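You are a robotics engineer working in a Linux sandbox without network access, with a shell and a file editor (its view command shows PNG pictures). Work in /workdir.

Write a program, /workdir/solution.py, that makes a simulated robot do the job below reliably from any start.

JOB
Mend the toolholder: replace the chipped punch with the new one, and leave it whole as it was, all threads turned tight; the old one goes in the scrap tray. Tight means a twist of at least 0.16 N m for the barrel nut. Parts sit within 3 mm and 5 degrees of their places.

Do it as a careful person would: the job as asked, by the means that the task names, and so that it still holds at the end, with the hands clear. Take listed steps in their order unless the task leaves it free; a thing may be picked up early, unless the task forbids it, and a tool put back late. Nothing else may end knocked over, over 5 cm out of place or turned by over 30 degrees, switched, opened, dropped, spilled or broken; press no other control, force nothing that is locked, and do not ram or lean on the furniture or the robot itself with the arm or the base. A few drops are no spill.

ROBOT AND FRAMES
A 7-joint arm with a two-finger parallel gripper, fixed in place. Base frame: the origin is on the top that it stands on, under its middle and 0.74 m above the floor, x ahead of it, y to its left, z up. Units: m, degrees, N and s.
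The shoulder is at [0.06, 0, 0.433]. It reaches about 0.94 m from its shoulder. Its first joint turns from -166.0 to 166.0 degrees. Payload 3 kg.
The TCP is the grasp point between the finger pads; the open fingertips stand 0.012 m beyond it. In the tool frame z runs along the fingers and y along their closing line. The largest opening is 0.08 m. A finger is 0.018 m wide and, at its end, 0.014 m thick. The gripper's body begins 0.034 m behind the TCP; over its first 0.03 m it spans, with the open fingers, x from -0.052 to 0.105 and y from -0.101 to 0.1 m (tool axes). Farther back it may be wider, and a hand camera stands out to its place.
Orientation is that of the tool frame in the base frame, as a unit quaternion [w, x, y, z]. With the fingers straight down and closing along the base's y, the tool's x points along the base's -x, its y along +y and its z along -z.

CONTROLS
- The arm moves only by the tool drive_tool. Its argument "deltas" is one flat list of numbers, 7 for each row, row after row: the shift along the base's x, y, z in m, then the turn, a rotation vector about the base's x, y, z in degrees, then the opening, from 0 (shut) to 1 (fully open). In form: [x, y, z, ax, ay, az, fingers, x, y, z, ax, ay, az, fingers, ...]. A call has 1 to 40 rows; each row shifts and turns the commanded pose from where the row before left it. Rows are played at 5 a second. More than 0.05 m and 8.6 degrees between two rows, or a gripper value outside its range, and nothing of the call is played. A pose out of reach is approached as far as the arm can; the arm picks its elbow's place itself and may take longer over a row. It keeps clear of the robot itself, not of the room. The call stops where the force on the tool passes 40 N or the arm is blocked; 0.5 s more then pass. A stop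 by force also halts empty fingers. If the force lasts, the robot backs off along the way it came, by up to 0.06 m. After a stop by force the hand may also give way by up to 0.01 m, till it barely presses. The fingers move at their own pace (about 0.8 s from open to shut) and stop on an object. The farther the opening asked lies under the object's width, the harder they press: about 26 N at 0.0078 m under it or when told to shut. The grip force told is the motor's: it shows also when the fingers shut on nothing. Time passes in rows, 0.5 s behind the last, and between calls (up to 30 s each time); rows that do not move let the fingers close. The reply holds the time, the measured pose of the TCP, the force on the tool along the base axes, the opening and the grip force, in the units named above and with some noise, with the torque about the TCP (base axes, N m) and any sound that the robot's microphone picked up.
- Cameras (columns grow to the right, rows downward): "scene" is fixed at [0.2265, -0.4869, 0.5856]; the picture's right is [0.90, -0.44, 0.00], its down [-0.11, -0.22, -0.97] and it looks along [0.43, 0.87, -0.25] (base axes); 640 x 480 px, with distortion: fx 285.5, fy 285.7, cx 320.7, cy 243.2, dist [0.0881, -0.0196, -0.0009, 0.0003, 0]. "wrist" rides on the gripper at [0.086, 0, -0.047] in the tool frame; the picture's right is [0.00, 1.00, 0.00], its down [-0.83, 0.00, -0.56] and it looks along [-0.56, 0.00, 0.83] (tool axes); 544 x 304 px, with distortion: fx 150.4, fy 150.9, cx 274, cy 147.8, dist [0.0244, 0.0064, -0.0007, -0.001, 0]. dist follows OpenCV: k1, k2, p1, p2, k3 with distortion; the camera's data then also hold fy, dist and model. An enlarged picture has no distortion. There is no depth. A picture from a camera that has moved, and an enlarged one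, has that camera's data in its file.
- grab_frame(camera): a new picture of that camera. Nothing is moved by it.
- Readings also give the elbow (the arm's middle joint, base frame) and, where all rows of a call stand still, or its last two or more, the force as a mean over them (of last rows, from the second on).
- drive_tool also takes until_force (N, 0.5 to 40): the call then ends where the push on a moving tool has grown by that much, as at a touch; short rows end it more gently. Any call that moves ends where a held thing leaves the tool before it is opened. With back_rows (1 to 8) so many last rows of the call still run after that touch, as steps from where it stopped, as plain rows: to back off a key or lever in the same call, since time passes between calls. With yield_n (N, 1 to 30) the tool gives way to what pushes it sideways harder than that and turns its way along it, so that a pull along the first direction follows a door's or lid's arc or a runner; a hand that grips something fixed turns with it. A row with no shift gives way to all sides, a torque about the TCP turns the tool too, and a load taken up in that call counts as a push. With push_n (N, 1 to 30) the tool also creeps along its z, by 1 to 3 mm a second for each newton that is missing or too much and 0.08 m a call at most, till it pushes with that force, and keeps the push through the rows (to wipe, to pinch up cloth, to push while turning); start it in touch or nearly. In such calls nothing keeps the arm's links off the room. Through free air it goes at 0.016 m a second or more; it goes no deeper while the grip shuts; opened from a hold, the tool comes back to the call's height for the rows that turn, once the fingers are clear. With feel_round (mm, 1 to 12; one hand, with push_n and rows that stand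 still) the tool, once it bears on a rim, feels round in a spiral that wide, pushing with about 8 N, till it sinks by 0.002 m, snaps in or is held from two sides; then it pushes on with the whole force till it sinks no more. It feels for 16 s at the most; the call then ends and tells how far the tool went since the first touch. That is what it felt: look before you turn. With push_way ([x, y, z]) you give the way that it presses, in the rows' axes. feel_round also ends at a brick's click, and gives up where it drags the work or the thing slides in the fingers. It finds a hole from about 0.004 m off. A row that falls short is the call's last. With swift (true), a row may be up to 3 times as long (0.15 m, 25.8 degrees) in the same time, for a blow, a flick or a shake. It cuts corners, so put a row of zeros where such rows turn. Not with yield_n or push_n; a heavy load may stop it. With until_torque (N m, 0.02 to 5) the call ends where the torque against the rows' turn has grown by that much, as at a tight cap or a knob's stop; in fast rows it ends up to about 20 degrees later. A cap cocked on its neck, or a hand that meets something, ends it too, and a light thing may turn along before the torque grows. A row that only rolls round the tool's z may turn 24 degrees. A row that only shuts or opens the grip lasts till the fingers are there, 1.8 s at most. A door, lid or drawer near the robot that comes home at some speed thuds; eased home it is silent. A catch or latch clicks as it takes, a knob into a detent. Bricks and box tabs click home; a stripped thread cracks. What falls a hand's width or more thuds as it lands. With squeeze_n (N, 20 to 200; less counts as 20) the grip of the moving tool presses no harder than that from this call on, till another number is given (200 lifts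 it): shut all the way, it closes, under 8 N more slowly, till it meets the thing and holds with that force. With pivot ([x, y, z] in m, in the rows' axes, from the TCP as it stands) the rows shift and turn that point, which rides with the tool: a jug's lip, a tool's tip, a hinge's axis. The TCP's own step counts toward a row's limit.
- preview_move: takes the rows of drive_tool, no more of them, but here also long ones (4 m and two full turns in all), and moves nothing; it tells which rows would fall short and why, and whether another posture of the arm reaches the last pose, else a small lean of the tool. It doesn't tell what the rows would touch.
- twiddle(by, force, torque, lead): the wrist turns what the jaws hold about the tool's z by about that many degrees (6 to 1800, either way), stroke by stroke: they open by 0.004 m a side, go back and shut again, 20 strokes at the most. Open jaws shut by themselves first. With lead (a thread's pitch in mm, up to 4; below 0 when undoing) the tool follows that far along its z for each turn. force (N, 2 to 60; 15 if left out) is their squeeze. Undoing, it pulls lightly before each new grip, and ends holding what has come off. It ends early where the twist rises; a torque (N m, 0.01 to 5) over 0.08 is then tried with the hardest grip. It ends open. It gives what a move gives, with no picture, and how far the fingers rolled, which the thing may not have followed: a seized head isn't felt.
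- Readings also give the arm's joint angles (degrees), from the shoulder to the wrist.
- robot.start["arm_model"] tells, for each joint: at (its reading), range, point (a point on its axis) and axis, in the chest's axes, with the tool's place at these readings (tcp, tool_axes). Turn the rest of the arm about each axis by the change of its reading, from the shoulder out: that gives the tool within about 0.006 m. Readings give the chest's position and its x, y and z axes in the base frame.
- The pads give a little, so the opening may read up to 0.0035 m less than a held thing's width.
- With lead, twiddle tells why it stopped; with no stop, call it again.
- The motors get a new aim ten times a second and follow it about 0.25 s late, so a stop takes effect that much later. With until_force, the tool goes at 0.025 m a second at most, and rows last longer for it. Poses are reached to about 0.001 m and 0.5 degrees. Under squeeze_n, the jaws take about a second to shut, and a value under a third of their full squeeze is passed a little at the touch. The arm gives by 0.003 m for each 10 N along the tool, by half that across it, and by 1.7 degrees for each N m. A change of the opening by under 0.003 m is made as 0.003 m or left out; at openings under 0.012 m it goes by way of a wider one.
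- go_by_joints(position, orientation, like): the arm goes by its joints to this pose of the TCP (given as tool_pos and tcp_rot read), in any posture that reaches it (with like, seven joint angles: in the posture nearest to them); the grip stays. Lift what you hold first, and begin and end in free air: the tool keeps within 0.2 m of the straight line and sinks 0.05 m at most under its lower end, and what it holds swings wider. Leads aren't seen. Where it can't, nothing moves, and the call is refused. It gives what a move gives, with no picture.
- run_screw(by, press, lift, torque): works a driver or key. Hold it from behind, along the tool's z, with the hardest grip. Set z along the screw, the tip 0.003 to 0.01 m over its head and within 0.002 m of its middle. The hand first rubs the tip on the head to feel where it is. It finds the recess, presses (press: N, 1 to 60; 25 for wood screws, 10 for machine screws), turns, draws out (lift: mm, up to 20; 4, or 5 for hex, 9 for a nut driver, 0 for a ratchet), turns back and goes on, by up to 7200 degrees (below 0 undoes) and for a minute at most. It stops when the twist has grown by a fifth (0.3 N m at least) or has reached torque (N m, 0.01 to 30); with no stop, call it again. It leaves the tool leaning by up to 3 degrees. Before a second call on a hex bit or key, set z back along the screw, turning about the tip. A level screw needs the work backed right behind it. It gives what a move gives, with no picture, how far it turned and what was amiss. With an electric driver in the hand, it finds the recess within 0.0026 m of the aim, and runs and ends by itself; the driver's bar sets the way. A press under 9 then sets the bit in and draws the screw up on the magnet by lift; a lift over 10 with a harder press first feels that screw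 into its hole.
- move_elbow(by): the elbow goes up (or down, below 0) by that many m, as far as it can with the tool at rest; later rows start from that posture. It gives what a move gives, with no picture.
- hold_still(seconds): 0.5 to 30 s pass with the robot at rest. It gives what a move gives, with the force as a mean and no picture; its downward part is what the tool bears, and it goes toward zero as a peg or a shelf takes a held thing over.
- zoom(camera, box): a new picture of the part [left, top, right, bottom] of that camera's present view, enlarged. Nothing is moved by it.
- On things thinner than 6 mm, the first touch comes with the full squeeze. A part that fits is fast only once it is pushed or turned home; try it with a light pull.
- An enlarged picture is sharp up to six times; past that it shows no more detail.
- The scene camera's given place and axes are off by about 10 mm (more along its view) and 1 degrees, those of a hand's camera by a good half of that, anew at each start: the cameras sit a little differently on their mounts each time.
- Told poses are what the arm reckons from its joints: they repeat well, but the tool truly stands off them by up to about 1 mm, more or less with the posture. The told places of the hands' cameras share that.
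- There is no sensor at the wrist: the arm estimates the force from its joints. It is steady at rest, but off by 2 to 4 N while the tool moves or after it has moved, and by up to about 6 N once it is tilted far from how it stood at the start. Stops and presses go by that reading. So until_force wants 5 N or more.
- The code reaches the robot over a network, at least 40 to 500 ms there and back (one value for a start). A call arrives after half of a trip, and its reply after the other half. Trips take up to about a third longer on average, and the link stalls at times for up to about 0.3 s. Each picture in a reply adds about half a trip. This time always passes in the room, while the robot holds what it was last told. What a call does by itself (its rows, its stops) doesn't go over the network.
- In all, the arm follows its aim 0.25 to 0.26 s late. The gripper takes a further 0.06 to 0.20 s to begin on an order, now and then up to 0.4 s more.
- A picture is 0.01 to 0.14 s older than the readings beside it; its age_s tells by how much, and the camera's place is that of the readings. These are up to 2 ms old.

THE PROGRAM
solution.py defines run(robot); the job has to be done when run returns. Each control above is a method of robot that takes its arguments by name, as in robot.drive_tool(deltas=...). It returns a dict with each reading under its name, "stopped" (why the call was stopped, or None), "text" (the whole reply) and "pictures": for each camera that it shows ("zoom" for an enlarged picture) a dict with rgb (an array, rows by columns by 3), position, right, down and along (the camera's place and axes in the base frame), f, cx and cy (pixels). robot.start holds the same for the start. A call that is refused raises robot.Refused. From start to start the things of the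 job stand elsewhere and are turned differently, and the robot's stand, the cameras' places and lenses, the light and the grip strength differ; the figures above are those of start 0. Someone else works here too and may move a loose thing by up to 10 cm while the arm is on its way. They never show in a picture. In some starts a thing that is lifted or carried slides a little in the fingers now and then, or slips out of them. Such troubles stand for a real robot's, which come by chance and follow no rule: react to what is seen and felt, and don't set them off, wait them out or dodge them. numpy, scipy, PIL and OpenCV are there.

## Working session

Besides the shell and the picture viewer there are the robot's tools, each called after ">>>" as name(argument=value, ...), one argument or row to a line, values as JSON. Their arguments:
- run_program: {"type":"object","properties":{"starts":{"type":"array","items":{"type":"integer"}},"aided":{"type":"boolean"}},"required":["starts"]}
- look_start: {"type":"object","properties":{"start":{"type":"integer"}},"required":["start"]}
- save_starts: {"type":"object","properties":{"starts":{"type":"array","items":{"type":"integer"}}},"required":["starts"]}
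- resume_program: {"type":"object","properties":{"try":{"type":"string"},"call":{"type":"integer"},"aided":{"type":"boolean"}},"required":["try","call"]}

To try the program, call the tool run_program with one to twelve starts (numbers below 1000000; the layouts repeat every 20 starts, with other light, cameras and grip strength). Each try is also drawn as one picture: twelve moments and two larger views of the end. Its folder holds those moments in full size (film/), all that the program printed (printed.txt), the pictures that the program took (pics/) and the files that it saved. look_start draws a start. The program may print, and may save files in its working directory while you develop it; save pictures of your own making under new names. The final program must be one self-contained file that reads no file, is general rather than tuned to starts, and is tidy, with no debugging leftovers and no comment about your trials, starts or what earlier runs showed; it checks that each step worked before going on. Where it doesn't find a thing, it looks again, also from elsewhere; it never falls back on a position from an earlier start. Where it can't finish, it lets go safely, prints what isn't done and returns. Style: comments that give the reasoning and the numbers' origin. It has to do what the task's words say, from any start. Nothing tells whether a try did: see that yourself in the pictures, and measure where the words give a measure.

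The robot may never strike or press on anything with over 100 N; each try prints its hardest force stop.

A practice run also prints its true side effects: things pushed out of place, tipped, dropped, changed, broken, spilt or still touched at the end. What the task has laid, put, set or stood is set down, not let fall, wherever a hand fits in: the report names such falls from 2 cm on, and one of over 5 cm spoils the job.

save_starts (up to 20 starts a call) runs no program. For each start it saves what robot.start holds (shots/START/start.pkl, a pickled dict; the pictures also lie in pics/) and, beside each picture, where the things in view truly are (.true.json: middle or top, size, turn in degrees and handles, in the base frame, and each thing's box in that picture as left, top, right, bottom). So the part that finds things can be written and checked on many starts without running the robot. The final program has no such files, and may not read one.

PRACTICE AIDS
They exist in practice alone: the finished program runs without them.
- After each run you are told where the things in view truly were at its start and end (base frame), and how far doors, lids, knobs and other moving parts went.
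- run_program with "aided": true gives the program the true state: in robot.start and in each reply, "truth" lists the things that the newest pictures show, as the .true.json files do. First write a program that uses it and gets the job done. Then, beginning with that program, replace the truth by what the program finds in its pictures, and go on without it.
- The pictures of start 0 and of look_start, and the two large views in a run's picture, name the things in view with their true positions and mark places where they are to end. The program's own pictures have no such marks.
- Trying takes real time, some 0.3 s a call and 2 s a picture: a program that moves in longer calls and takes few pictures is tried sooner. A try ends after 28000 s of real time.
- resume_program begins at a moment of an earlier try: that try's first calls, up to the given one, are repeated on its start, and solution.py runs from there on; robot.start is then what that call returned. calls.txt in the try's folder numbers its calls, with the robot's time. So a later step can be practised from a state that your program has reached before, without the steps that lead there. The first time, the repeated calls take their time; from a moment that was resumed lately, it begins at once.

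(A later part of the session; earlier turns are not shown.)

```bash
cd /workdir && cat dev/c_things.py
```

```text
# ---------------------------------------------------------------- the things

def chamfered(length, width, chamfer, z):
    a, b, c = length / 2, width / 2, chamfer
    return [(x, y, z) for x, y in [(a, b - c), (a - c, b), (c - a, b), (-a, b - c), (-a, c - b), (c - a, -b), (a - c, -b), (a, c - b)]]


# The kit's measures, in mm, taken from enlarged pictures.
PLATE = chamfered(103.2, 57, 5.8, 11.3)
WHOLE_HOLDER = Shape([(21, 11.3), (21, 31), (21, 87.4), (20.3, 88), (10, 88), (10, 96.8), (8.9, 98), (4.5, 98), (4.5, 108)],
                     rims=[(11.4, 88), (6.3, 97)], outlines=[PLATE], hidden=(4, 7, 8))
BLOCK = Shape(outlines=[chamfered(110, 56, 4, 22)])
TRAY = Shape(outlines=[chamfered(140, 85, 4, 28)])
# An A3 sheet that leans back; its own origin is the middle of its lower edge.
LEAFLET = Shape(outlines=[[(-210, 0, 2), (210, 0, 2), (210, 134, 265), (-210, 134, 265)]])


PUNCH = [(9, 0), (9, 8), (6, 8), (6, 64), (4.5, 65.6), (4.5, 79), (3.7, 80)]
PUNCH_TIP = 0.111  # its height in the holder
BLOCK_FLOOR = 0.010  # height of the new punch's foot in its block
PITCH = 0.002
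THREAD_TURN = 1080  # degrees from the thread's start to its end
THREAD_RISE = PITCH * THREAD_TURN / 360


class Part:
    """A turned part: the widths at which it can be gripped, the height of its foot in the holder,
    how far above the foot the TCP grips (all in mm), and the tilts of the hand that suit it."""

    def __init__(self, name, shape, colour, widths, seat, grip, tilts):
        self.name, self.shape, self.colour, self.tilts = name, shape, colour, tilts
        self.widths, self.seat, self.grip = np.array(widths) * MM, seat * MM, grip * MM
        self.width, self.opening = self.widths[0], self.widths[0] + 0.016
        self.foot, self.axis = None, UP

    def outline(self, foot, axis):
        return np.vstack([rod_points(foot + z0 * axis, axis, r, z1 - z0) for r, z0, z1 in self.shape.sides])

    def body(self, axis):
        """Points within the part's walls, from its middle."""
        return np.vstack([rod_points((z0 - self.shape.height / 2) * axis, axis, r - 0.004, z1 - z0)
                          for r, z0, z1 in self.shape.sides])[::5]

    def turned_over(self, foot, axis):
        return foot + self.shape.height * axis, -axis

    def stands(self, axis):
        """Whether the part, let go with its axis this way, rights itself: 5 degrees inside its tipping angle."""
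        return np.arccos(min(axis[2], 1)) < np.arctan2(self.shape.radius, self.shape.height / 2) - np.radians(5)

    def lowest(self, axis):
        """Height of the part's lowest point above its foot when its axis points this way."""
        return float(np.min(self.shape.profile @ [-np.hypot(*axis[:2]), axis[2]]))


def toolholder_parts():
    """The palm is 34 mm behind the TCP and the punch stands 58 mm out of the collar, so the
    low parts are gripped with the hand tilted. The nose is gripped just above its flange."""
    nose = [(14, 0), (14, 4.2), (13.3, 5), (10, 5), (10, 19.8), (8.9, 21)]
    return [Part("barrel nut", Shape([(21, 0), (21, 56.4), (20.3, 57)], [(10.5, 56), (17.2, 0)]), is_steel, [42], 31, 50, [0]),
            Part("stripper nose", Shape(nose, [(6.3, 20)], hidden=(2,)), is_yellowish, [20, 28], 77, 18.5, [0]),
            Part("stripper spring", Shape([(13, 0), (13, 24)], [(6.5, 24)], bore=6.5), is_yellowish, [26], 53, 19, [45]),
            Part("punch collar", Shape([(15, 0), (15, 13.4), (14.4, 14)], [(6.25, 13.2), (7.1, 14)], bore=6.25),
                 is_steel, [30], 39, 16, [45]),
            Part("chipped punch", Shape(PUNCH[:5] + [(4.5, 76)], hidden=(2, 5)), is_steel, [12], 31, 50, [60, 52, 45, 35]),
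            Part("new punch", Shape(PUNCH, hidden=(2,)), is_yellowish, [12], 31, 56, [0, -15, 15, -28, 30, -36, 45])]


def flat(x):
    """Place of a thing that stands on the bench, from (x, y, yaw)."""
    return at_height(x, 0), frame(UP, x[2]), None


def upright(foot):
    return foot, np.eye(3), None


def find_leaflet(views, middle):
    """(x, y, yaw): bare bench before and beside a white slope that is as wide as the sheet."""
    def template(along, back):
        under = (np.abs(along) < 0.205) & (back > 0.005) & (back < 0.06)
        before = (np.abs(along) < 0.205) & (back < -0.005) & (back > -0.03)
        beside = (np.abs(np.abs(along) - 0.235) < 0.02) & (back > 0) & (back < 0.06)
        return 0.7 * spread(before) + 0.3 * spread(beside) - spread(under)

    grid = ground_grid(middle, 0.55, 0.005)
    layer = share_of_views(views, grid, is_mat) + 0.5 * share_of_views(views, grid, is_wood) - share_of_views(views, grid, is_white)
    score, place, yaw = best_template(layer, grid, template, 0.27, range(0, 360, 4))
    # A perfect match scores 2.
    return fit_edges([(v, LEAFLET, flat) for v in views], [*place[:2], yaw], [0.01, 0.01, 3], (8, 5, 3)) if score > 0.9 else None


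def behind_leaflet(leaflet, points, border=0.0):
    local = (points - at_height(leaflet, 0)) @ frame(UP, leaflet[2])
    return (np.abs(local[..., 0]) < 0.21 + border) & (local[..., 1] > -border)


def find_tray(views, middle, half):
    """(x, y, yaw) of a red box with the tray's measures, or None."""
    def template(along, across):
        beyond = np.maximum(np.abs(along) - 0.07, np.abs(across) - 0.0425)
        return spread(beyond < 0) - 0.5 * spread((beyond > 0) & (beyond < 0.015))

    grid = ground_grid(middle, half, 0.003, 0.028)
    score, place, yaw = best_template(share_of_views(views, grid, is_red), grid, template, 0.11, range(0, 180, 4))
    return fit_edges([(v, TRAY, flat) for v in views], [*place[:2], yaw], [0.004, 0.004, 3], (4, 3, 2)) if score > 0.5 else None


def holder_candidates(views, grid, allowed):
    """Dark upright things, as (x, y, yaw), those most like the holder first."""
    tones = np.array([v.tones(grid + z * UP) for v in views for z in (0.035, 0.05, 0.065)])
    light = np.where(is_red(tones) | np.isnan(tones[..., 0]), np.log(150), tones[..., 0]).mean(0)
    found = []
    for k in peaks(np.where(allowed, -ndimage.gaussian_filter(light, 1.5), -np.inf), 11, 6):
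        spots = ground_grid(grid[k], 0.016, 0.002).reshape(-1, 3)
        # Each view has its own best spot: the camera's mount is not yet known.
        matches = np.array([[edge_match(v, WHOLE_HOLDER, spots, frame(UP, yaw), 1.0, 3.0) for v in views] for yaw in range(0, 180, 6)])
        turn = int(np.argmax(matches.max(2).mean(1)))
        found.append((matches[turn].max(1).mean(), np.r_[spots[matches[turn].argmax(1)].mean(0)[:2], 6.0 * turn]))
    return [x for match, x in sorted(found, key=lambda f: -f[0]) if match > 0.3]


def calibrate(views, guess):
    """The holder's (x, y, yaw) and the camera's mount, from views of it with the hand turned
    differently: an error of the mount turns with the hand, the holder does not."""
    def place(x):
        return at_height(x, 0), frame(UP, x[2]), x[3:]

    # The mount is off by about 6 mm and 0.6 degrees.
    prior, leeway = np.r_[guess, np.zeros(6)], np.array([0.01, 0.01, 4] + [0.005] * 3 + [0.011] * 3)
    spots = ground_grid(guess, 0.02, MM).reshape(-1, 3)
    seen = [v.project(spots[np.argmax(edge_match(v, WHOLE_HOLDER, spots, frame(UP, guess[2]), 2.0))] + 0.06 * UP) for v in views]

    def misses(x):
        pixels = [v.project(at_height(x, 0.06), x[3:]) - uv for v, uv in zip(views, seen)]
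        return np.r_[np.ravel(pixels) / 3, (x - prior) / leeway]

    rough = optimize.least_squares(misses, prior, x_scale=leeway, loss="soft_l1").x
    x = fit_edges([(v, WHOLE_HOLDER, place) for v in views], rough, leeway, (14, 9, 6, 4, 3, 2))
    return x[:3], x[3:]


def block_of(views, foot):
    """(x, y, yaw) of the block whose hole, 24 mm from its middle, holds the new punch."""
    options = [np.r_[(foot + 0.024 * heading(yaw))[:2], yaw] for yaw in range(0, 360, 4)]
    return max(options, key=lambda x: sum(edge_match(v, BLOCK, *flat(x)[:2], 2.0)[0] for v in views))


def standing_candidates(views, part, grid, allowed):
    """Feet of upright things of the part's colour and shape, the best match first."""
    colour = np.mean([share_of_views(views, grid + share * part.shape.height * UP, part.colour) for share in (0.4, 0.65, 0.9)], 0)
    cells = part.width / 3 / (grid[1, 0, 0] - grid[0, 0, 0])
    alone = ndimage.gaussian_filter(colour, cells) - ndimage.gaussian_filter(colour, 3 * cells)
    found = []
    for k in peaks(np.where(allowed, alone, -np.inf), 9, 8):
        spots = ground_grid(grid[k], 0.012, 0.001, grid[k][2]).reshape(-1, 3)
        match = np.mean([edge_match(v, part.shape, spots, np.eye(3), 1.0, 3.0) for v in views], 0)
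        found.append((match.max() * (0.5 + 0.5 * colour[k]), spots[match.argmax()]))
    note("candidates", part.name, [(round(float(m), 2), f[:2].round(3)) for m, f in found])
    return [foot for match, foot in sorted(found, key=lambda f: -f[0]) if match > 0.1]


def likeness(view, part, foot, axis):
    """How well edges and colour say that the part is there, 0 to 1."""
    body = foot + np.linspace(0.25, 0.85, 5)[:, None] * part.shape.height * axis
    across = unit(np.cross(axis, view.camera()[0] - foot))
    tones = view.tones(np.vstack([body + side * 0.33 * part.width * across for side in (-1, 1)]))
    # Bare steel mirrors its surroundings, so of a grey part it is only asked that it isn't yellow.
    fits = is_yellowish(tones) == (part.colour is is_yellowish)
    colour = fits[np.isfinite(tones[:, 0])].mean() if np.isfinite(tones).any() else 0.0
    return float(edge_match(view, part.shape, foot, frame(axis), 0.7, 3.0)[0] * min(1.0, 0.3 + colour))


def fit_pose(views, part, foot, axis, reaches):
    """The foot and axis near these that fit the views best, and the likeness there."""
    half, yaw = part.shape.height / 2, bearing(axis) + 90

    def place(x):
        return x[:3] - half * unit(x[3:]), frame(unit(x[3:]), yaw), None

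    x = fit_edges([(v, part.shape, place) for v in views], np.r_[foot + half * axis, axis], [0.004] * 3 + [0.15] * 3, reaches)
    foot, axis = place(x)[0], unit(x[3:])
    return foot, axis, float(np.mean([likeness(v, part, foot, axis) for v in views]))


def resting_poses(views, part, foot, axis):
    """Feet and axes near these at which the part rests on the mat, the best match first. Its ends
    are tried up to 11 mm to either side."""
    half = part.shape.height / 2
    rise = min(range(-25, 26), key=lambda rise: half * direction(0, rise)[2] - part.lowest(direction(0, rise)))
    turns = bearing(axis) + np.degrees(0.011 / half) * np.linspace(-1, 1, 15)
    found = []
    for way in [UP, -UP] + [direction(turn + end, rise) for turn in turns for end in (0, 180)]:
        feet = ground_grid(foot + half * (axis - way), 0.012, MM, -part.lowest(way)).reshape(-1, 3)
        match = np.mean([edge_match(v, part.shape, feet, frame(way), 2.0) for v in views], 0)
        found.append((match.max(), feet[match.argmax()], way))
    return [pose[1:] for pose in sorted(found, key=lambda f: -f[0])]


def fallen_candidates(views, part, grid, is_free, holder):
    """Feet and axes at which the part may have come to rest in the free space over the grid: any
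    way up on anything up to 33 mm high, or hanging on the holder. The best match comes first."""
    cell, half = grid[1, 0, 0] - grid[0, 0, 0], part.shape.height / 2
    cells = grid[:, :, None] + np.arange(0, 0.12, cell)[:, None] * UP
    solid = share_of_views(views, cells, part.colour) ** 2 * is_free(cells)

    def filled(middles, axis):
        """How far the part's body, with its middle at these places, shows its colour in all views."""
        index = np.rint((middles[:, None] + part.body(axis) - cells[0, 0, 0]) / cell).astype(int)
        return solid.ravel()[np.ravel_multi_index(index.T, solid.shape, mode="clip")].mean(0)

    middles = cells[ndimage.uniform_filter(solid, int(part.width / cell)) > 0.35]
    hanging, found = np.hypot(*(middles - holder)[:, :2].T) < 0.015, []
    # The longer the part, the finer its direction has to be tried.
    rings = int(np.clip(part.shape.height / 0.008, 4, 10))
    for rise in np.linspace(-90, 90, 2 * rings + 1):
        for turn in np.linspace(0, 360, max(1, round((4 * rings if rise else 40) * np.cos(np.radians(rise)))), endpoint=False):
            axis = direction(turn, rise)
            low = middles[:, 2] - half * axis[2] + part.lowest(axis)
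            resting = np.where(hanging, (low > part.seat - 0.008) & (rise > 45), np.abs(low - 0.015) < 0.018)
            # A part leans or lies high up less often than it lies on the mat.
            worth = filled(middles[resting], axis) * np.where((low < 0.005) | hanging, 1.0, 0.85)[resting]
            best = [k for k in np.argsort(-worth)[:2000] if worth[k] > 0.5]
            feet, worth = middles[resting][best] - half * axis, worth[best]
            # Within a tile of 60 mm the part looks alike from the camera.
            tiles = np.floor(feet[:, :2] / 0.06) @ [100, 1]
            for tile in (tiles == tile for tile in np.unique(tiles)):
                match = worth[tile] * np.mean([edge_match(v, part.shape, feet[tile], frame(axis), 1.5, 5.0) for v in views], 0)
                found.append((match.max(), feet[tile][match.argmax()], axis))
    fits = [fit_pose(views, part, foot, axis, (4, 3, 2)) for _, foot, axis in sorted(found, key=lambda f: -f[0])[:20]]
    fits = [(like * filled((foot + half * axis)[None], axis)[0], foot, axis) for foot, axis, like in fits]
    distinct = []
    for worth, foot, axis in sorted(fits, key=lambda fit: -fit[0]):
        if worth > 0.12 and all(np.linalg.norm(foot - other) > 0.008 or axis @ way < 0.9 for other, way in distinct):
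            distinct.append((at_height(foot, max(foot[2], -part.lowest(axis))), axis))
            note("fallen", part.name, foot, axis, worth)
    return distinct
```

```bash
cd /workdir && sed -n 1,390p dev/d_job.py
```

```text
# ---------------------------------------------------------------- the job

SURE = 0.38  # likeness: a part in its place gives 0.5 and more, a wrong place about 0.2
CARRY = PUNCH_TIP + 0.014  # whatever is carried stays above this
TILTS = (-22, 48)  # how far the hand can tilt close above the bench
TIGHT = 0.16
STEPS = 60  # with recoveries, before the job is given up; it takes 10 without a mishap


class Job:
    def __init__(self, robot):
        self.hand = Hand(robot)
        self.eye = Eye(robot, self.hand)
        self.room = self.hand.room
        self.parts = toolholder_parts()
        self.nut, self.nose, self.spring, self.collar, self.old, self.new = self.parts
        self.rings = self.parts[:4]
        self.holder, self.parking, self.blocked, self.work_poses = None, {}, [], {}
        self.held = None  # the part in the fingers,
        self.held_foot, self.lean = None, 0.0  # its foot in tool axes, the tilt that holds it upright
        self.opening = FULL_GAP  # of the fingers before they last shut
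        self.scrapped, self.twist = False, None

    # ------------------------------------------------------------ finding the work

    def find_work(self):
        """A point between the middles of mat and tray, looking all round from up to three places."""
        hand, around = self.hand, []
        hand.unwind()
        home = hand.kinematics.azimuth(hand.p)
        for az in np.minimum([home, home - 45, home + 45], 100):
            for turn in (45, -55, 145):
                hand.travel(at_height(hand.kinematics.shoulder + 0.5 * heading(az), 0.42), az + turn, 0, 0.42, FULL_GAP)
                around.append(keep("pan", self.eye.look()))
            grid = ground_grid(hand.p, 0.7, 0.005)
            mat = largest_patch(ndimage.binary_opening(share_of_views(around, grid, is_mat) > 0.5, iterations=3))
            tray = find_tray(around, grid[mat].mean(0), 0.5) if mat.any() else None
            if tray is not None:
                return (grid[mat].mean(0) + at_height(tray, 0)) / 2
        raise GivenUp("no work mat with a scrap tray in sight")

    def survey(self):
        """Finds mat, leaflet, tray, holder and new punch from above the leaflet's height."""
        hand, eye, focus = self.hand, self.eye, self.find_work()
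        az, self.wide, self.near = hand.kinematics.azimuth(focus), [], []
        for turns, back in (((70, 15, -40), 0.1), ((-10, 45, 110), 0.03), ((95, 55, 0), 0.18)):
            for turn in turns:
                hand.travel(at_height(focus, 0.35) - back * heading(az + turn), az + turn, 0, 0.35)
                self.wide.append(keep("wide", eye.look()))
                self.near.append(keep("near", eye.look_at(ground_grid(focus, 0.13, 0.13).reshape(-1, 3))))
            if (self.holder is not None or self.holder_found(focus)) and self.map_bench(self.holder) and self.new_punch_found():
                return
        raise GivenUp("holder, tray or new punch not found")

    def map_bench(self, middle):
        """Leaflet, tray and mat as the survey's views show them. False if one is missing."""
        leaflet, tray = find_leaflet(self.wide, middle), find_tray(self.wide, middle, 0.4)
        if leaflet is None or tray is None:
            return False
        self.leaflet = leaflet
        sheet = np.array([(x, 0.134 * up, 0.265 * up) for x in np.linspace(-0.21, 0.21, 29) for up in np.linspace(0, 1, 21)])
        self.room.things["leaflet"] = at_height(leaflet, 0) + sheet @ frame(UP, leaflet[2]).T
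        self.mark_tray(tray)
        self.grid = ground_grid(middle, 0.55, 0.005)
        self.mat = largest_patch(ndimage.binary_opening(share_of_views(self.wide, self.grid, is_mat) > 0.5, iterations=2))
        self.off_mat = ndimage.distance_transform_edt(~self.mat) * 0.005
        strange = ndimage.binary_opening(share_of_views(self.wide, self.grid, is_bare) < 0.3, iterations=2)
        strange &= ~behind_leaflet(leaflet, self.grid, 0.03) & (np.linalg.norm(self.grid - at_height(tray, 0), axis=2) > 0.11)
        strange &= ~ndimage.binary_dilation(hull(self.mat))
        # The bench ends at a wall, just behind the leaflet's upper edge.
        self.own_ground = ~strange & (self.off_mat < 0.2) & ((self.grid - at_height(leaflet, 0)) @ heading(leaflet[2] + 90) < 0.134)
        # What is beside the mat and is not bare bench counts as 0.1 m high, or if white as a leaflet.
        white = ndimage.binary_opening(strange & (share_of_views(self.wide, self.grid, is_white) > 0.9), iterations=6)
        self.room.things["beyond"] = np.vstack([
            self.grid[patch & ~ndimage.binary_erosion(patch) & (self.off_mat < 0.2)][::3] + z * UP
            for patch, heights in ((strange, (0.02, 0.06, 0.1)), (white, (0.14, 0.18, 0.22, 0.26))) for z in heights])
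        return True

    def holder_found(self, focus):
        """Finds the holder, looks at it closely and calibrates the camera on it."""
        hand, eye = self.hand, self.eye
        if not self.map_bench(focus):
            return False
        allowed = (self.off_mat < 0.06) & ~behind_leaflet(self.leaflet, self.grid, 0.03)
        for guess in holder_candidates(self.near, self.grid, allowed)[:2]:
            place, views = at_height(guess, 0), []
            self.facing = hand.kinematics.azimuth(place) + 45
            for turn, height in ((0, 0.20), (-75, 0.14), (0, 0.14), (75, 0.14)):
                hand.travel(place + height * UP, self.facing + turn, 0, height)
                views.append(keep("cal", eye.look_at(rod_points(place, UP, 0.04, 0.1))))
            holder, eye.mount = calibrate(views, guess)
            matches = [edge_match(v, WHOLE_HOLDER, *flat(holder)[:2], 0.7)[0] for v in views]
            note("holder", holder, eye.mount, matches)
            if min(matches) > 0.3:
                eye.doubt, self.plate, self.holder = 0.002, holder, at_height(holder, 0)
                self.room.things["plate"] = np.vstack([box_points(holder, 0.104, 0.058, [0.009])] + [
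                    rod_points(self.holder + side * 0.038 * heading(holder[2]) + 0.016 * UP, UP, 0.007, 0) for side in (-1, 1)])
                self.room.things["boss"] = rod_points(self.holder, UP, 0.021, 0.039)
                for part in self.parts[:5]:
                    self.mark(part, self.holder + part.seat * UP)
                return True
            eye.mount = np.zeros(6)
        return False

    def new_punch_found(self):
        grid = ground_grid(self.holder, 0.35, 0.003, BLOCK_FLOOR)
        allowed = ~behind_leaflet(self.leaflet, grid, 0.02) & (np.linalg.norm(grid - self.holder, axis=2) > 0.05)
        for foot in standing_candidates(self.wide + self.near, self.new, grid, allowed)[:1]:
            self.mark(self.new, foot)
            self.mark_block(self.wide + self.near)
            return True
        return False

    def mark_tray(self, tray):
        self.tray = tray
        self.room.things["tray"] = box_points(tray, 0.14, 0.085, [0.008, 0.018, 0.028], hollow=True)
        note("tray", tray)

    def mark_block(self, views):
        self.block = block = block_of(views, self.new.foot)
        self.room.things["block"] = np.vstack([box_points(block, 0.11, 0.056, [0.01], hollow=True), box_points(block, 0.11, 0.056, [0.02])])
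        note("block", block)

    def mark(self, part, foot, axis=UP):
        part.foot, part.axis = foot, axis
        self.room.things[part.name] = part.outline(foot, axis)

    def in_holder(self, part):
        return part is not self.held and np.hypot(*(part.foot - self.holder)[:2]) < 0.012 and part.foot[2] > 0.025

    def seated(self, part):
        return np.array_equal(part.foot, self.holder + part.seat * UP) and part.axis is UP

    def in_tray(self, part):
        ends = part.foot + np.outer([0, part.shape.height], part.axis) - at_height(self.tray, 0)
        return bool(np.all(np.abs(ends @ frame(UP, self.tray[2])) < [0.07, 0.0425, 0.028]))

    def stack(self):
        """Names of what stands on the holder's axis: the fingers are meant to be near these."""
        return ["boss"] + [part.name for part in self.parts if self.in_holder(part)]

    def choose_parking(self, part, suits=lambda spot: True):
        """A spot on the bare mat, near the holder but clear of the hand's work there."""
        hand, tried = self.hand, []
        self.parking.pop(part, None)
        self.work_poses.pop((part, "mat"), None)
        spots = self.grid[::2, ::2][ndimage.binary_erosion(self.mat, iterations=8)[::2, ::2]]
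        cost = np.linalg.norm(spots - self.holder, axis=1)
        for thing in (self.tray, self.new.foot):
            cost += 2 * np.maximum(0.2 - np.linalg.norm(spots - at_height(thing, 0), axis=1), 0)
        for spot in spots[np.argsort(cost)]:
            alone = Room(hand.kinematics)
            alone.things[part.name] = part.outline(spot, UP)
            if (all(np.linalg.norm(spot - other) > 0.065 for other in self.parking.values())
                    and all(np.linalg.norm(spot - other) > 0.07 for other in self.blocked)
                    and all(np.linalg.norm(spot - other) > 0.035 for other in tried)
                    and np.linalg.norm(self.room.points([part.name]) - spot, axis=1).min() > 0.04
                    and min(alone.clearance(p, R, FULL_GAP / 2) for p, R in self.work_poses.values()) > 0.0135):
                p = spot + part.grip * UP
                best = hand.best_attitude(lambda *_: p, part.tilts, part.opening, [part.name], range(0, 360, 20))
                if best and best[0] > 0.012:
                    if suits(spot):
                        self.parking[part] = spot
                        self.work_poses[part, "mat"] = (p, attitude(*best[1:]))
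                        note("parking", part.name, spot, best)
                        return
                    tried.append(spot)
        raise Trouble("no room on the mat for the " + part.name)

    def plan_parking(self):
        """The last part off is the first on again, so each only has to keep out of the hand's
        way for those that come off after it."""
        for part in (self.old, self.collar, self.spring, self.nose, self.nut):
            p = part.foot + part.grip * UP
            best = self.hand.best_attitude(lambda *_: p, part.tilts, part.opening, self.stack())
            if not best:
                raise Trouble("no room for the hand at the " + part.name)
            self.work_poses[part, "holder"] = (p, attitude(*best[1:]))
            if part is not self.old:
                self.choose_parking(part)

    # ------------------------------------------------------------ looking for parts

    def seen_in_place(self, part, view=None):
        """Looks closely whether a loose part is where it is thought to be, and measures its place."""
        axes = frame(part.axis)
        view = view or keep(part.name + " at", self.eye.look_at(part.outline(part.foot, part.axis), 0.008))
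        spots = ground_grid(part.foot, 0.008, 0.5 * MM, part.foot[2]).reshape(-1, 3)
        guess = spots[np.argmax(edge_match(view, part.shape, spots, axes, 2.0))]
        foot = fit_edges([(view, part.shape, lambda x: (x, axes, None))], guess, [2 * MM, 2 * MM, 0.5 * MM])
        like = likeness(view, part, foot, part.axis)
        note("sight", part.name, foot, "moved", (foot - part.foot) * 1000, "like %.2f" % like)
        if like > SURE:
            self.mark(part, at_height(foot, part.foot[2]), part.axis)
        # The nut's outline is the same both ways round; only its hole tells.
        if part is self.nut and likeness(view, part, *part.turned_over(foot, part.axis)) > max(like + 0.08, SURE):
            note("turned over", like, likeness(view, part, *part.turned_over(foot, part.axis)))
            self.mark(part, *part.turned_over(part.foot, part.axis))
            return False
        return like > SURE

    def close_views(self, part, foot, axis, border, sectors):
        """Enlarged pictures of a part from above the punch's height, one from each sector of yaws
        (from the arm's azimuth) that has room for the hand."""
        p = at_height(foot + part.shape.height / 2 * axis, PUNCH_TIP + 0.03)
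        az = int(self.hand.kinematics.azimuth(p))
        for low, high in sectors:
            best = self.hand.best_attitude(lambda *_: p, [0, -20], part.opening, yaws=range(az + low, az + high, 10))
            if best:
                self.carry(p, *best[1:], part.opening)
                yield keep(part.name + " close", self.eye.look_at(part.outline(foot, axis), border))

    def seen_in_holder(self, part):
        """Looks, if need be from several sides, whether the part is on the holder's axis, and how high."""
        seat = self.holder + part.seat * UP
        for view in self.close_views(part, seat, UP, 0.008, [(-90, 180), (-50, 20), (80, 150)]):
            guesses = [seat + z * MM * UP for z in (0, -2, 2, 4, 6, 9, 13, 17)]
            foot = best_fit(view, part.shape, upright, guesses, [MM / 2, MM / 2, MM], seat)
            note("fitted", part.name, (foot - seat) * 1000, "like %.2f" % likeness(view, part, foot, UP))
            if likeness(view, part, foot, UP) > SURE:
                self.mark(part, seat if np.linalg.norm(foot - seat) < 2.5 * MM else foot)
                return True
        return False

    def seen_in_tray(self, views):
        """Whether the chipped punch lies in the tray: it hides 700 to 800 mm2 of the red floor."""
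        tray = find_tray(views, self.tray, 0.22)
        if tray is None:
            return False
        self.mark_tray(tray)
        grid = ground_grid(tray, 0.072, 0.002, 0.01)
        inside = np.all(np.abs((grid - at_height(tray, 0.01)) @ frame(UP, tray[2])) < [0.062, 0.034, 1], -1)
        grey = grid[largest_patch(ndimage.binary_opening(inside & (share_of_views(views, grid, is_far_from_red) > 0.5)))]
        note("grey in tray", 4 * len(grey))
        if 400 < 4 * len(grey) < 1400:
            axis = np.linalg.svd(grey - grey.mean(0))[2][0]
            self.mark(self.old, grey.mean(0) - self.old.shape.height / 2 * axis, axis)
            self.scrapped = True
        return self.scrapped

    def overview(self, middle, half):
        """Pictures of a square of the bench from three sides and from above the leaflet's height.
        There the hand points down with ease between 0.42 and 0.62 m from the shoulder, as long
        as it keeps away from the mast and from the wall behind the leaflet."""
        hand, views, shoulder = self.hand, [], self.hand.kinematics.shoulder
        reach, back = np.hypot(*(middle - shoulder)[:2]), heading(self.leaflet[2] + 90)
        p = at_height(shoulder + np.clip(reach, 0.42, 0.62) * heading(min(hand.kinematics.azimuth(middle), 100)), 0.3 + 0.06 * bool(self.held))
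        p -= max((p - at_height(self.leaflet, 0)) @ back, 0) * back
        az = hand.kinematics.azimuth(p)
        for turn in (110, 45, -20) if reach > 0.36 else (170, 125, 80):
            hand.travel(p - 0.04 * heading(az + turn), az + turn, 0, p[2], None if self.held else FULL_GAP)
            views.append(keep("overview", self.eye.look_at(ground_grid(middle, half, half).reshape(-1, 3))))
        return views

    def is_free(self, points, part):
        """Which points the part could take up: over this job's share of the bench, outside the
        known things, and not where a picture on the leaflet might be taken for it."""
        index = np.clip(np.rint((points - self.grid[0, 0])[..., :2] / 0.005).astype(int), 0, len(self.grid) - 1)
        free = self.own_ground[index[..., 0], index[..., 1]] & (points[..., 2] > -0.002) & ~behind_leaflet(self.leaflet, points, 0.005)
        for place, half in ((self.plate, [0.051, 0.028, 0.011]), (self.block, [0.055, 0.028, 0.022])):
            free &= np.any(np.abs((points - at_height(place, 0)) @ frame(UP, place[2])) > half, -1)
        others = [(other.foot, other.axis, other.width / 2 - MM, other.shape.height) for other in self.parts if other is not part]
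        for foot, axis, radius, length in others + [(self.holder, UP, 0.016, 0.039)]:
            local = (points - foot) @ frame(axis)
            free &= (np.hypot(local[..., 0], local[..., 1]) > radius) | (local[..., 2] < 0) | (local[..., 2] > length)
        return free

    def plausible(self, part, foot, axis):
        """Whether the part can be there: in free space, not sunk into the bench, and on the holder
        neither sunk in nor lying."""
        middle, low = foot + part.shape.height / 2 * axis, foot[2] + part.lowest(axis)
        borne = low > part.seat - 0.005 and axis[2] > 0.7 if np.hypot(*(middle - self.holder)[:2]) < 0.015 else low > -0.005
        return borne and self.is_free(middle + part.body(axis), part).mean() > 0.75

    def examine(self, part, foot, axis):
        """Measures a likely place of the part from two sides. Returns (foot, axis, likeness)."""
        views = list(itertools.islice(self.close_views(part, foot, axis, 0.012, [(-50, 20), (80, 150), (20, 80), (150, 190)]), 2))
        if not views:
            return foot, axis, 0.0
        guesses = [(foot, axis), part.turned_over(foot, axis)]
        fits = [fit_pose(views, part, *guess, reaches) for guess in guesses for reaches in ((16, 10, 6, 4, 3, 2), (8, 5, 3, 2))]
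        fits += [fit_pose(views, part, *guess, (5, 3, 2)) for guess in resting_poses(views, part, foot, axis)[:4]]
        # Spring and collar are alike at both ends.
        fits = [(*part.turned_over(*fit[:2]), fit[2]) if part.shape.bore and fit[1][2] < 0 else fit for fit in fits]
        fit = max((fit for fit in fits if self.plausible(part, *fit[:2])), key=lambda fit: fit[2], default=(foot, axis, 0.0))
        note("examined", part.name, *fit)
        return fit

    def mark_found(self, part, foot, axis, views):
        """Notes a measured pose; one that is nearly that of resting on the mat or in the block is taken for it."""
        if part is self.new and axis[2] > 0.98 and abs(foot[2] - BLOCK_FLOOR) < 3 * MM:
            self.mark(part, at_height(foot, BLOCK_FLOOR))
            self.mark_block(views)
        elif foot[2] + part.lowest(axis) < 2.5 * MM:
            axis = UP if axis[2] > 0.99 else axis
            self.mark(part, at_height(foot, -part.lowest(axis)), axis)
        else:
            self.mark(part, foot, axis)

    def seen_near(self, part, middle):
        """Looks for a part, any way up, within 0.13 m of a point."""
        views, fits = self.overview(middle, 0.11), []
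        note("searching", part.name, repr([float(v) for v in middle.round(4)]))
        poses = fallen_candidates(views, part, ground_grid(middle, 0.132, 0.003), lambda p: self.is_free(p, part), self.holder)
        for foot, axis in [pose for pose in poses if self.plausible(part, *pose)][:3]:
            fits.append(self.examine(part, foot, axis))
            if fits[-1][2] > 0.6:
                break
        foot, axis, like = max(fits, key=lambda fit: fit[2], default=(None, None, 0.0))
        if like > SURE:
            self.mark_found(part, foot, axis, views)
        return like > SURE

    def search(self, part):
        """Finds a part that may have fallen or been moved: in its place, in the holder, or anywhere."""
        if part.name in self.room.things and not self.in_holder(part) and any(
                self.seen_in_place(part, view) for view in self.close_views(part, part.foot, part.axis, 0.008, [(-90, 180)])):
            return
        self.room.things.pop(part.name, None)
        if np.hypot(*(part.foot - self.holder)[:2]) < 0.05 and self.seen_in_holder(part):
            return
        if part is self.old and np.hypot(*(part.foot - self.tray)[:2]) < 0.15 and self.seen_in_tray(self.overview(at_height(self.tray, 0), 0.1)):
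            return
        # The second set of tiles has its middles on the corners of the first.
        for half in (0.36, 0.27):
            tiles = ground_grid(part.foot, half, 0.18).reshape(-1, 3)
            for middle in tiles[np.argsort(np.linalg.norm(tiles - part.foot, axis=1), kind="stable")]:
                with contextlib.suppress(Trouble):
                    if self.is_free(ground_grid(middle, 0.09, 0.01, 0.04), part).mean() > 0.05 and self.seen_near(part, middle):
                        return
        raise GivenUp("the %s is not to be seen" % part.name)

    # ------------------------------------------------------------ taking up

    def held_axis(self, lean=None):
        """The held part's axis in tool axes."""
        return attitude(0, self.lean if lean is None else lean)[2]

    def carry(self, p, yaw, tilt, opening=None):
        """Travels so high that fingertips and held part pass over the punch's tip. Under the nut's
        height the way down is felt, since someone may have put a loose part there."""
        hand, below = self.hand, 0.016
        if self.held:
            points, tilts = self.held.outline(self.held_foot, self.held_axis()), (0, tilt, hand.tilt)
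            below = max(below, *(-(points @ attitude(0, t)[2]).min() for t in np.linspace(min(tilts), max(tilts), 7)))
        safe = at_height(p, max(p[2], self.nut.shape.height + 0.006 + below))
        hand.travel(safe, yaw, tilt, CARRY + below, opening)
        if safe[2] > p[2] and not hand.move(p, step=0.005, until_force=10):
            hand.failures.append((p, yaw))
            raise Trouble("something is in the hand's way")

    def grip_options(self, part):
        """Ways to grip the part as it lies, the best first: opening, distance from its foot,
        tilts and yaws. The pads close level, so across the axis of a part that lies."""
        any_yaw, openings = range(0, 360, 10), (part.opening, part.width + 0.008)
        along, across = ([bearing(part.axis) + turn + end + skew for end in (0, 180) for skew in (0, -10, 10, -20, 20)] for turn in (0, 90))
        if self.in_holder(part) and part.axis[2] > 0.9:
            # What hangs askew on the holder is squared by the pads.
            return itertools.product([part.opening + part.grip * np.hypot(*part.axis[:2])], [part.grip], [part.tilts],
                                     [across] * bool(part.axis[2] < 0.998) + [any_yaw])
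        if part.axis[2] > 0.95:
            return itertools.product(openings, [part.grip], [part.tilts, [20, 0, -15]], [any_yaw])
        # The nut is so heavy that it would swivel in the pads unless taken near its middle.
        grips = [0.033 if part is self.nut else part.shape.height - part.grip if part.axis[2] < -0.7 else part.grip]
        grips += [0.035, 0.02, 0.07] if part not in self.rings else [part.shape.height / 2] * (part is not self.nose)
        return itertools.product(openings, grips, [TILTS[::-1], [35, -12], [20, 0]], [any_yaw if part.axis[2] < -0.95 else along])

    def pull_out(self, part):
        """Pinches a part that cannot be gripped properly where it lies, any way round, and puts
        it down in the open. It has to be looked for there."""
        hand, middle = self.hand, part.foot + part.shape.height / 2 * part.axis
        sizes = (2 * part.shape.radius, part.shape.height, np.hypot(2 * part.shape.radius, part.shape.height))

        def place(spot, tilt):
            return at_height(spot, max(spot[2], fingertip_depth(tilt) + 1.5 * MM))

        plans = [(hand.best_attitude(lambda _, tilt: place(middle, tilt), [0, 20, -12, 35, *TILTS], opening), opening)
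                 for opening in {min(size + 0.014, FULL_GAP) for size in sizes}]
        here, self.opening = max((plan for plan in plans if plan[0]), default=(None, self.opening))
        if here:
            self.choose_parking(part)
            spot = self.parking[part] + min(sizes) / 2 * UP
            there = hand.best_attitude(lambda _, tilt: place(spot, tilt), here[2:], self.opening)
            note("pull out", part.name, here, there, self.opening)
            for p, (_, yaw, tilt), before, after in ((middle, here, self.opening, 0.0), (spot, there, 0.0, self.opening)) if there else ():
                hand.travel(place(p, tilt) + 0.05 * UP, yaw, tilt, CARRY + 0.05, before)
                hand.move(place(p, tilt), step=0.005, until_force=8)
                hand.fingers(after, free=False)
```

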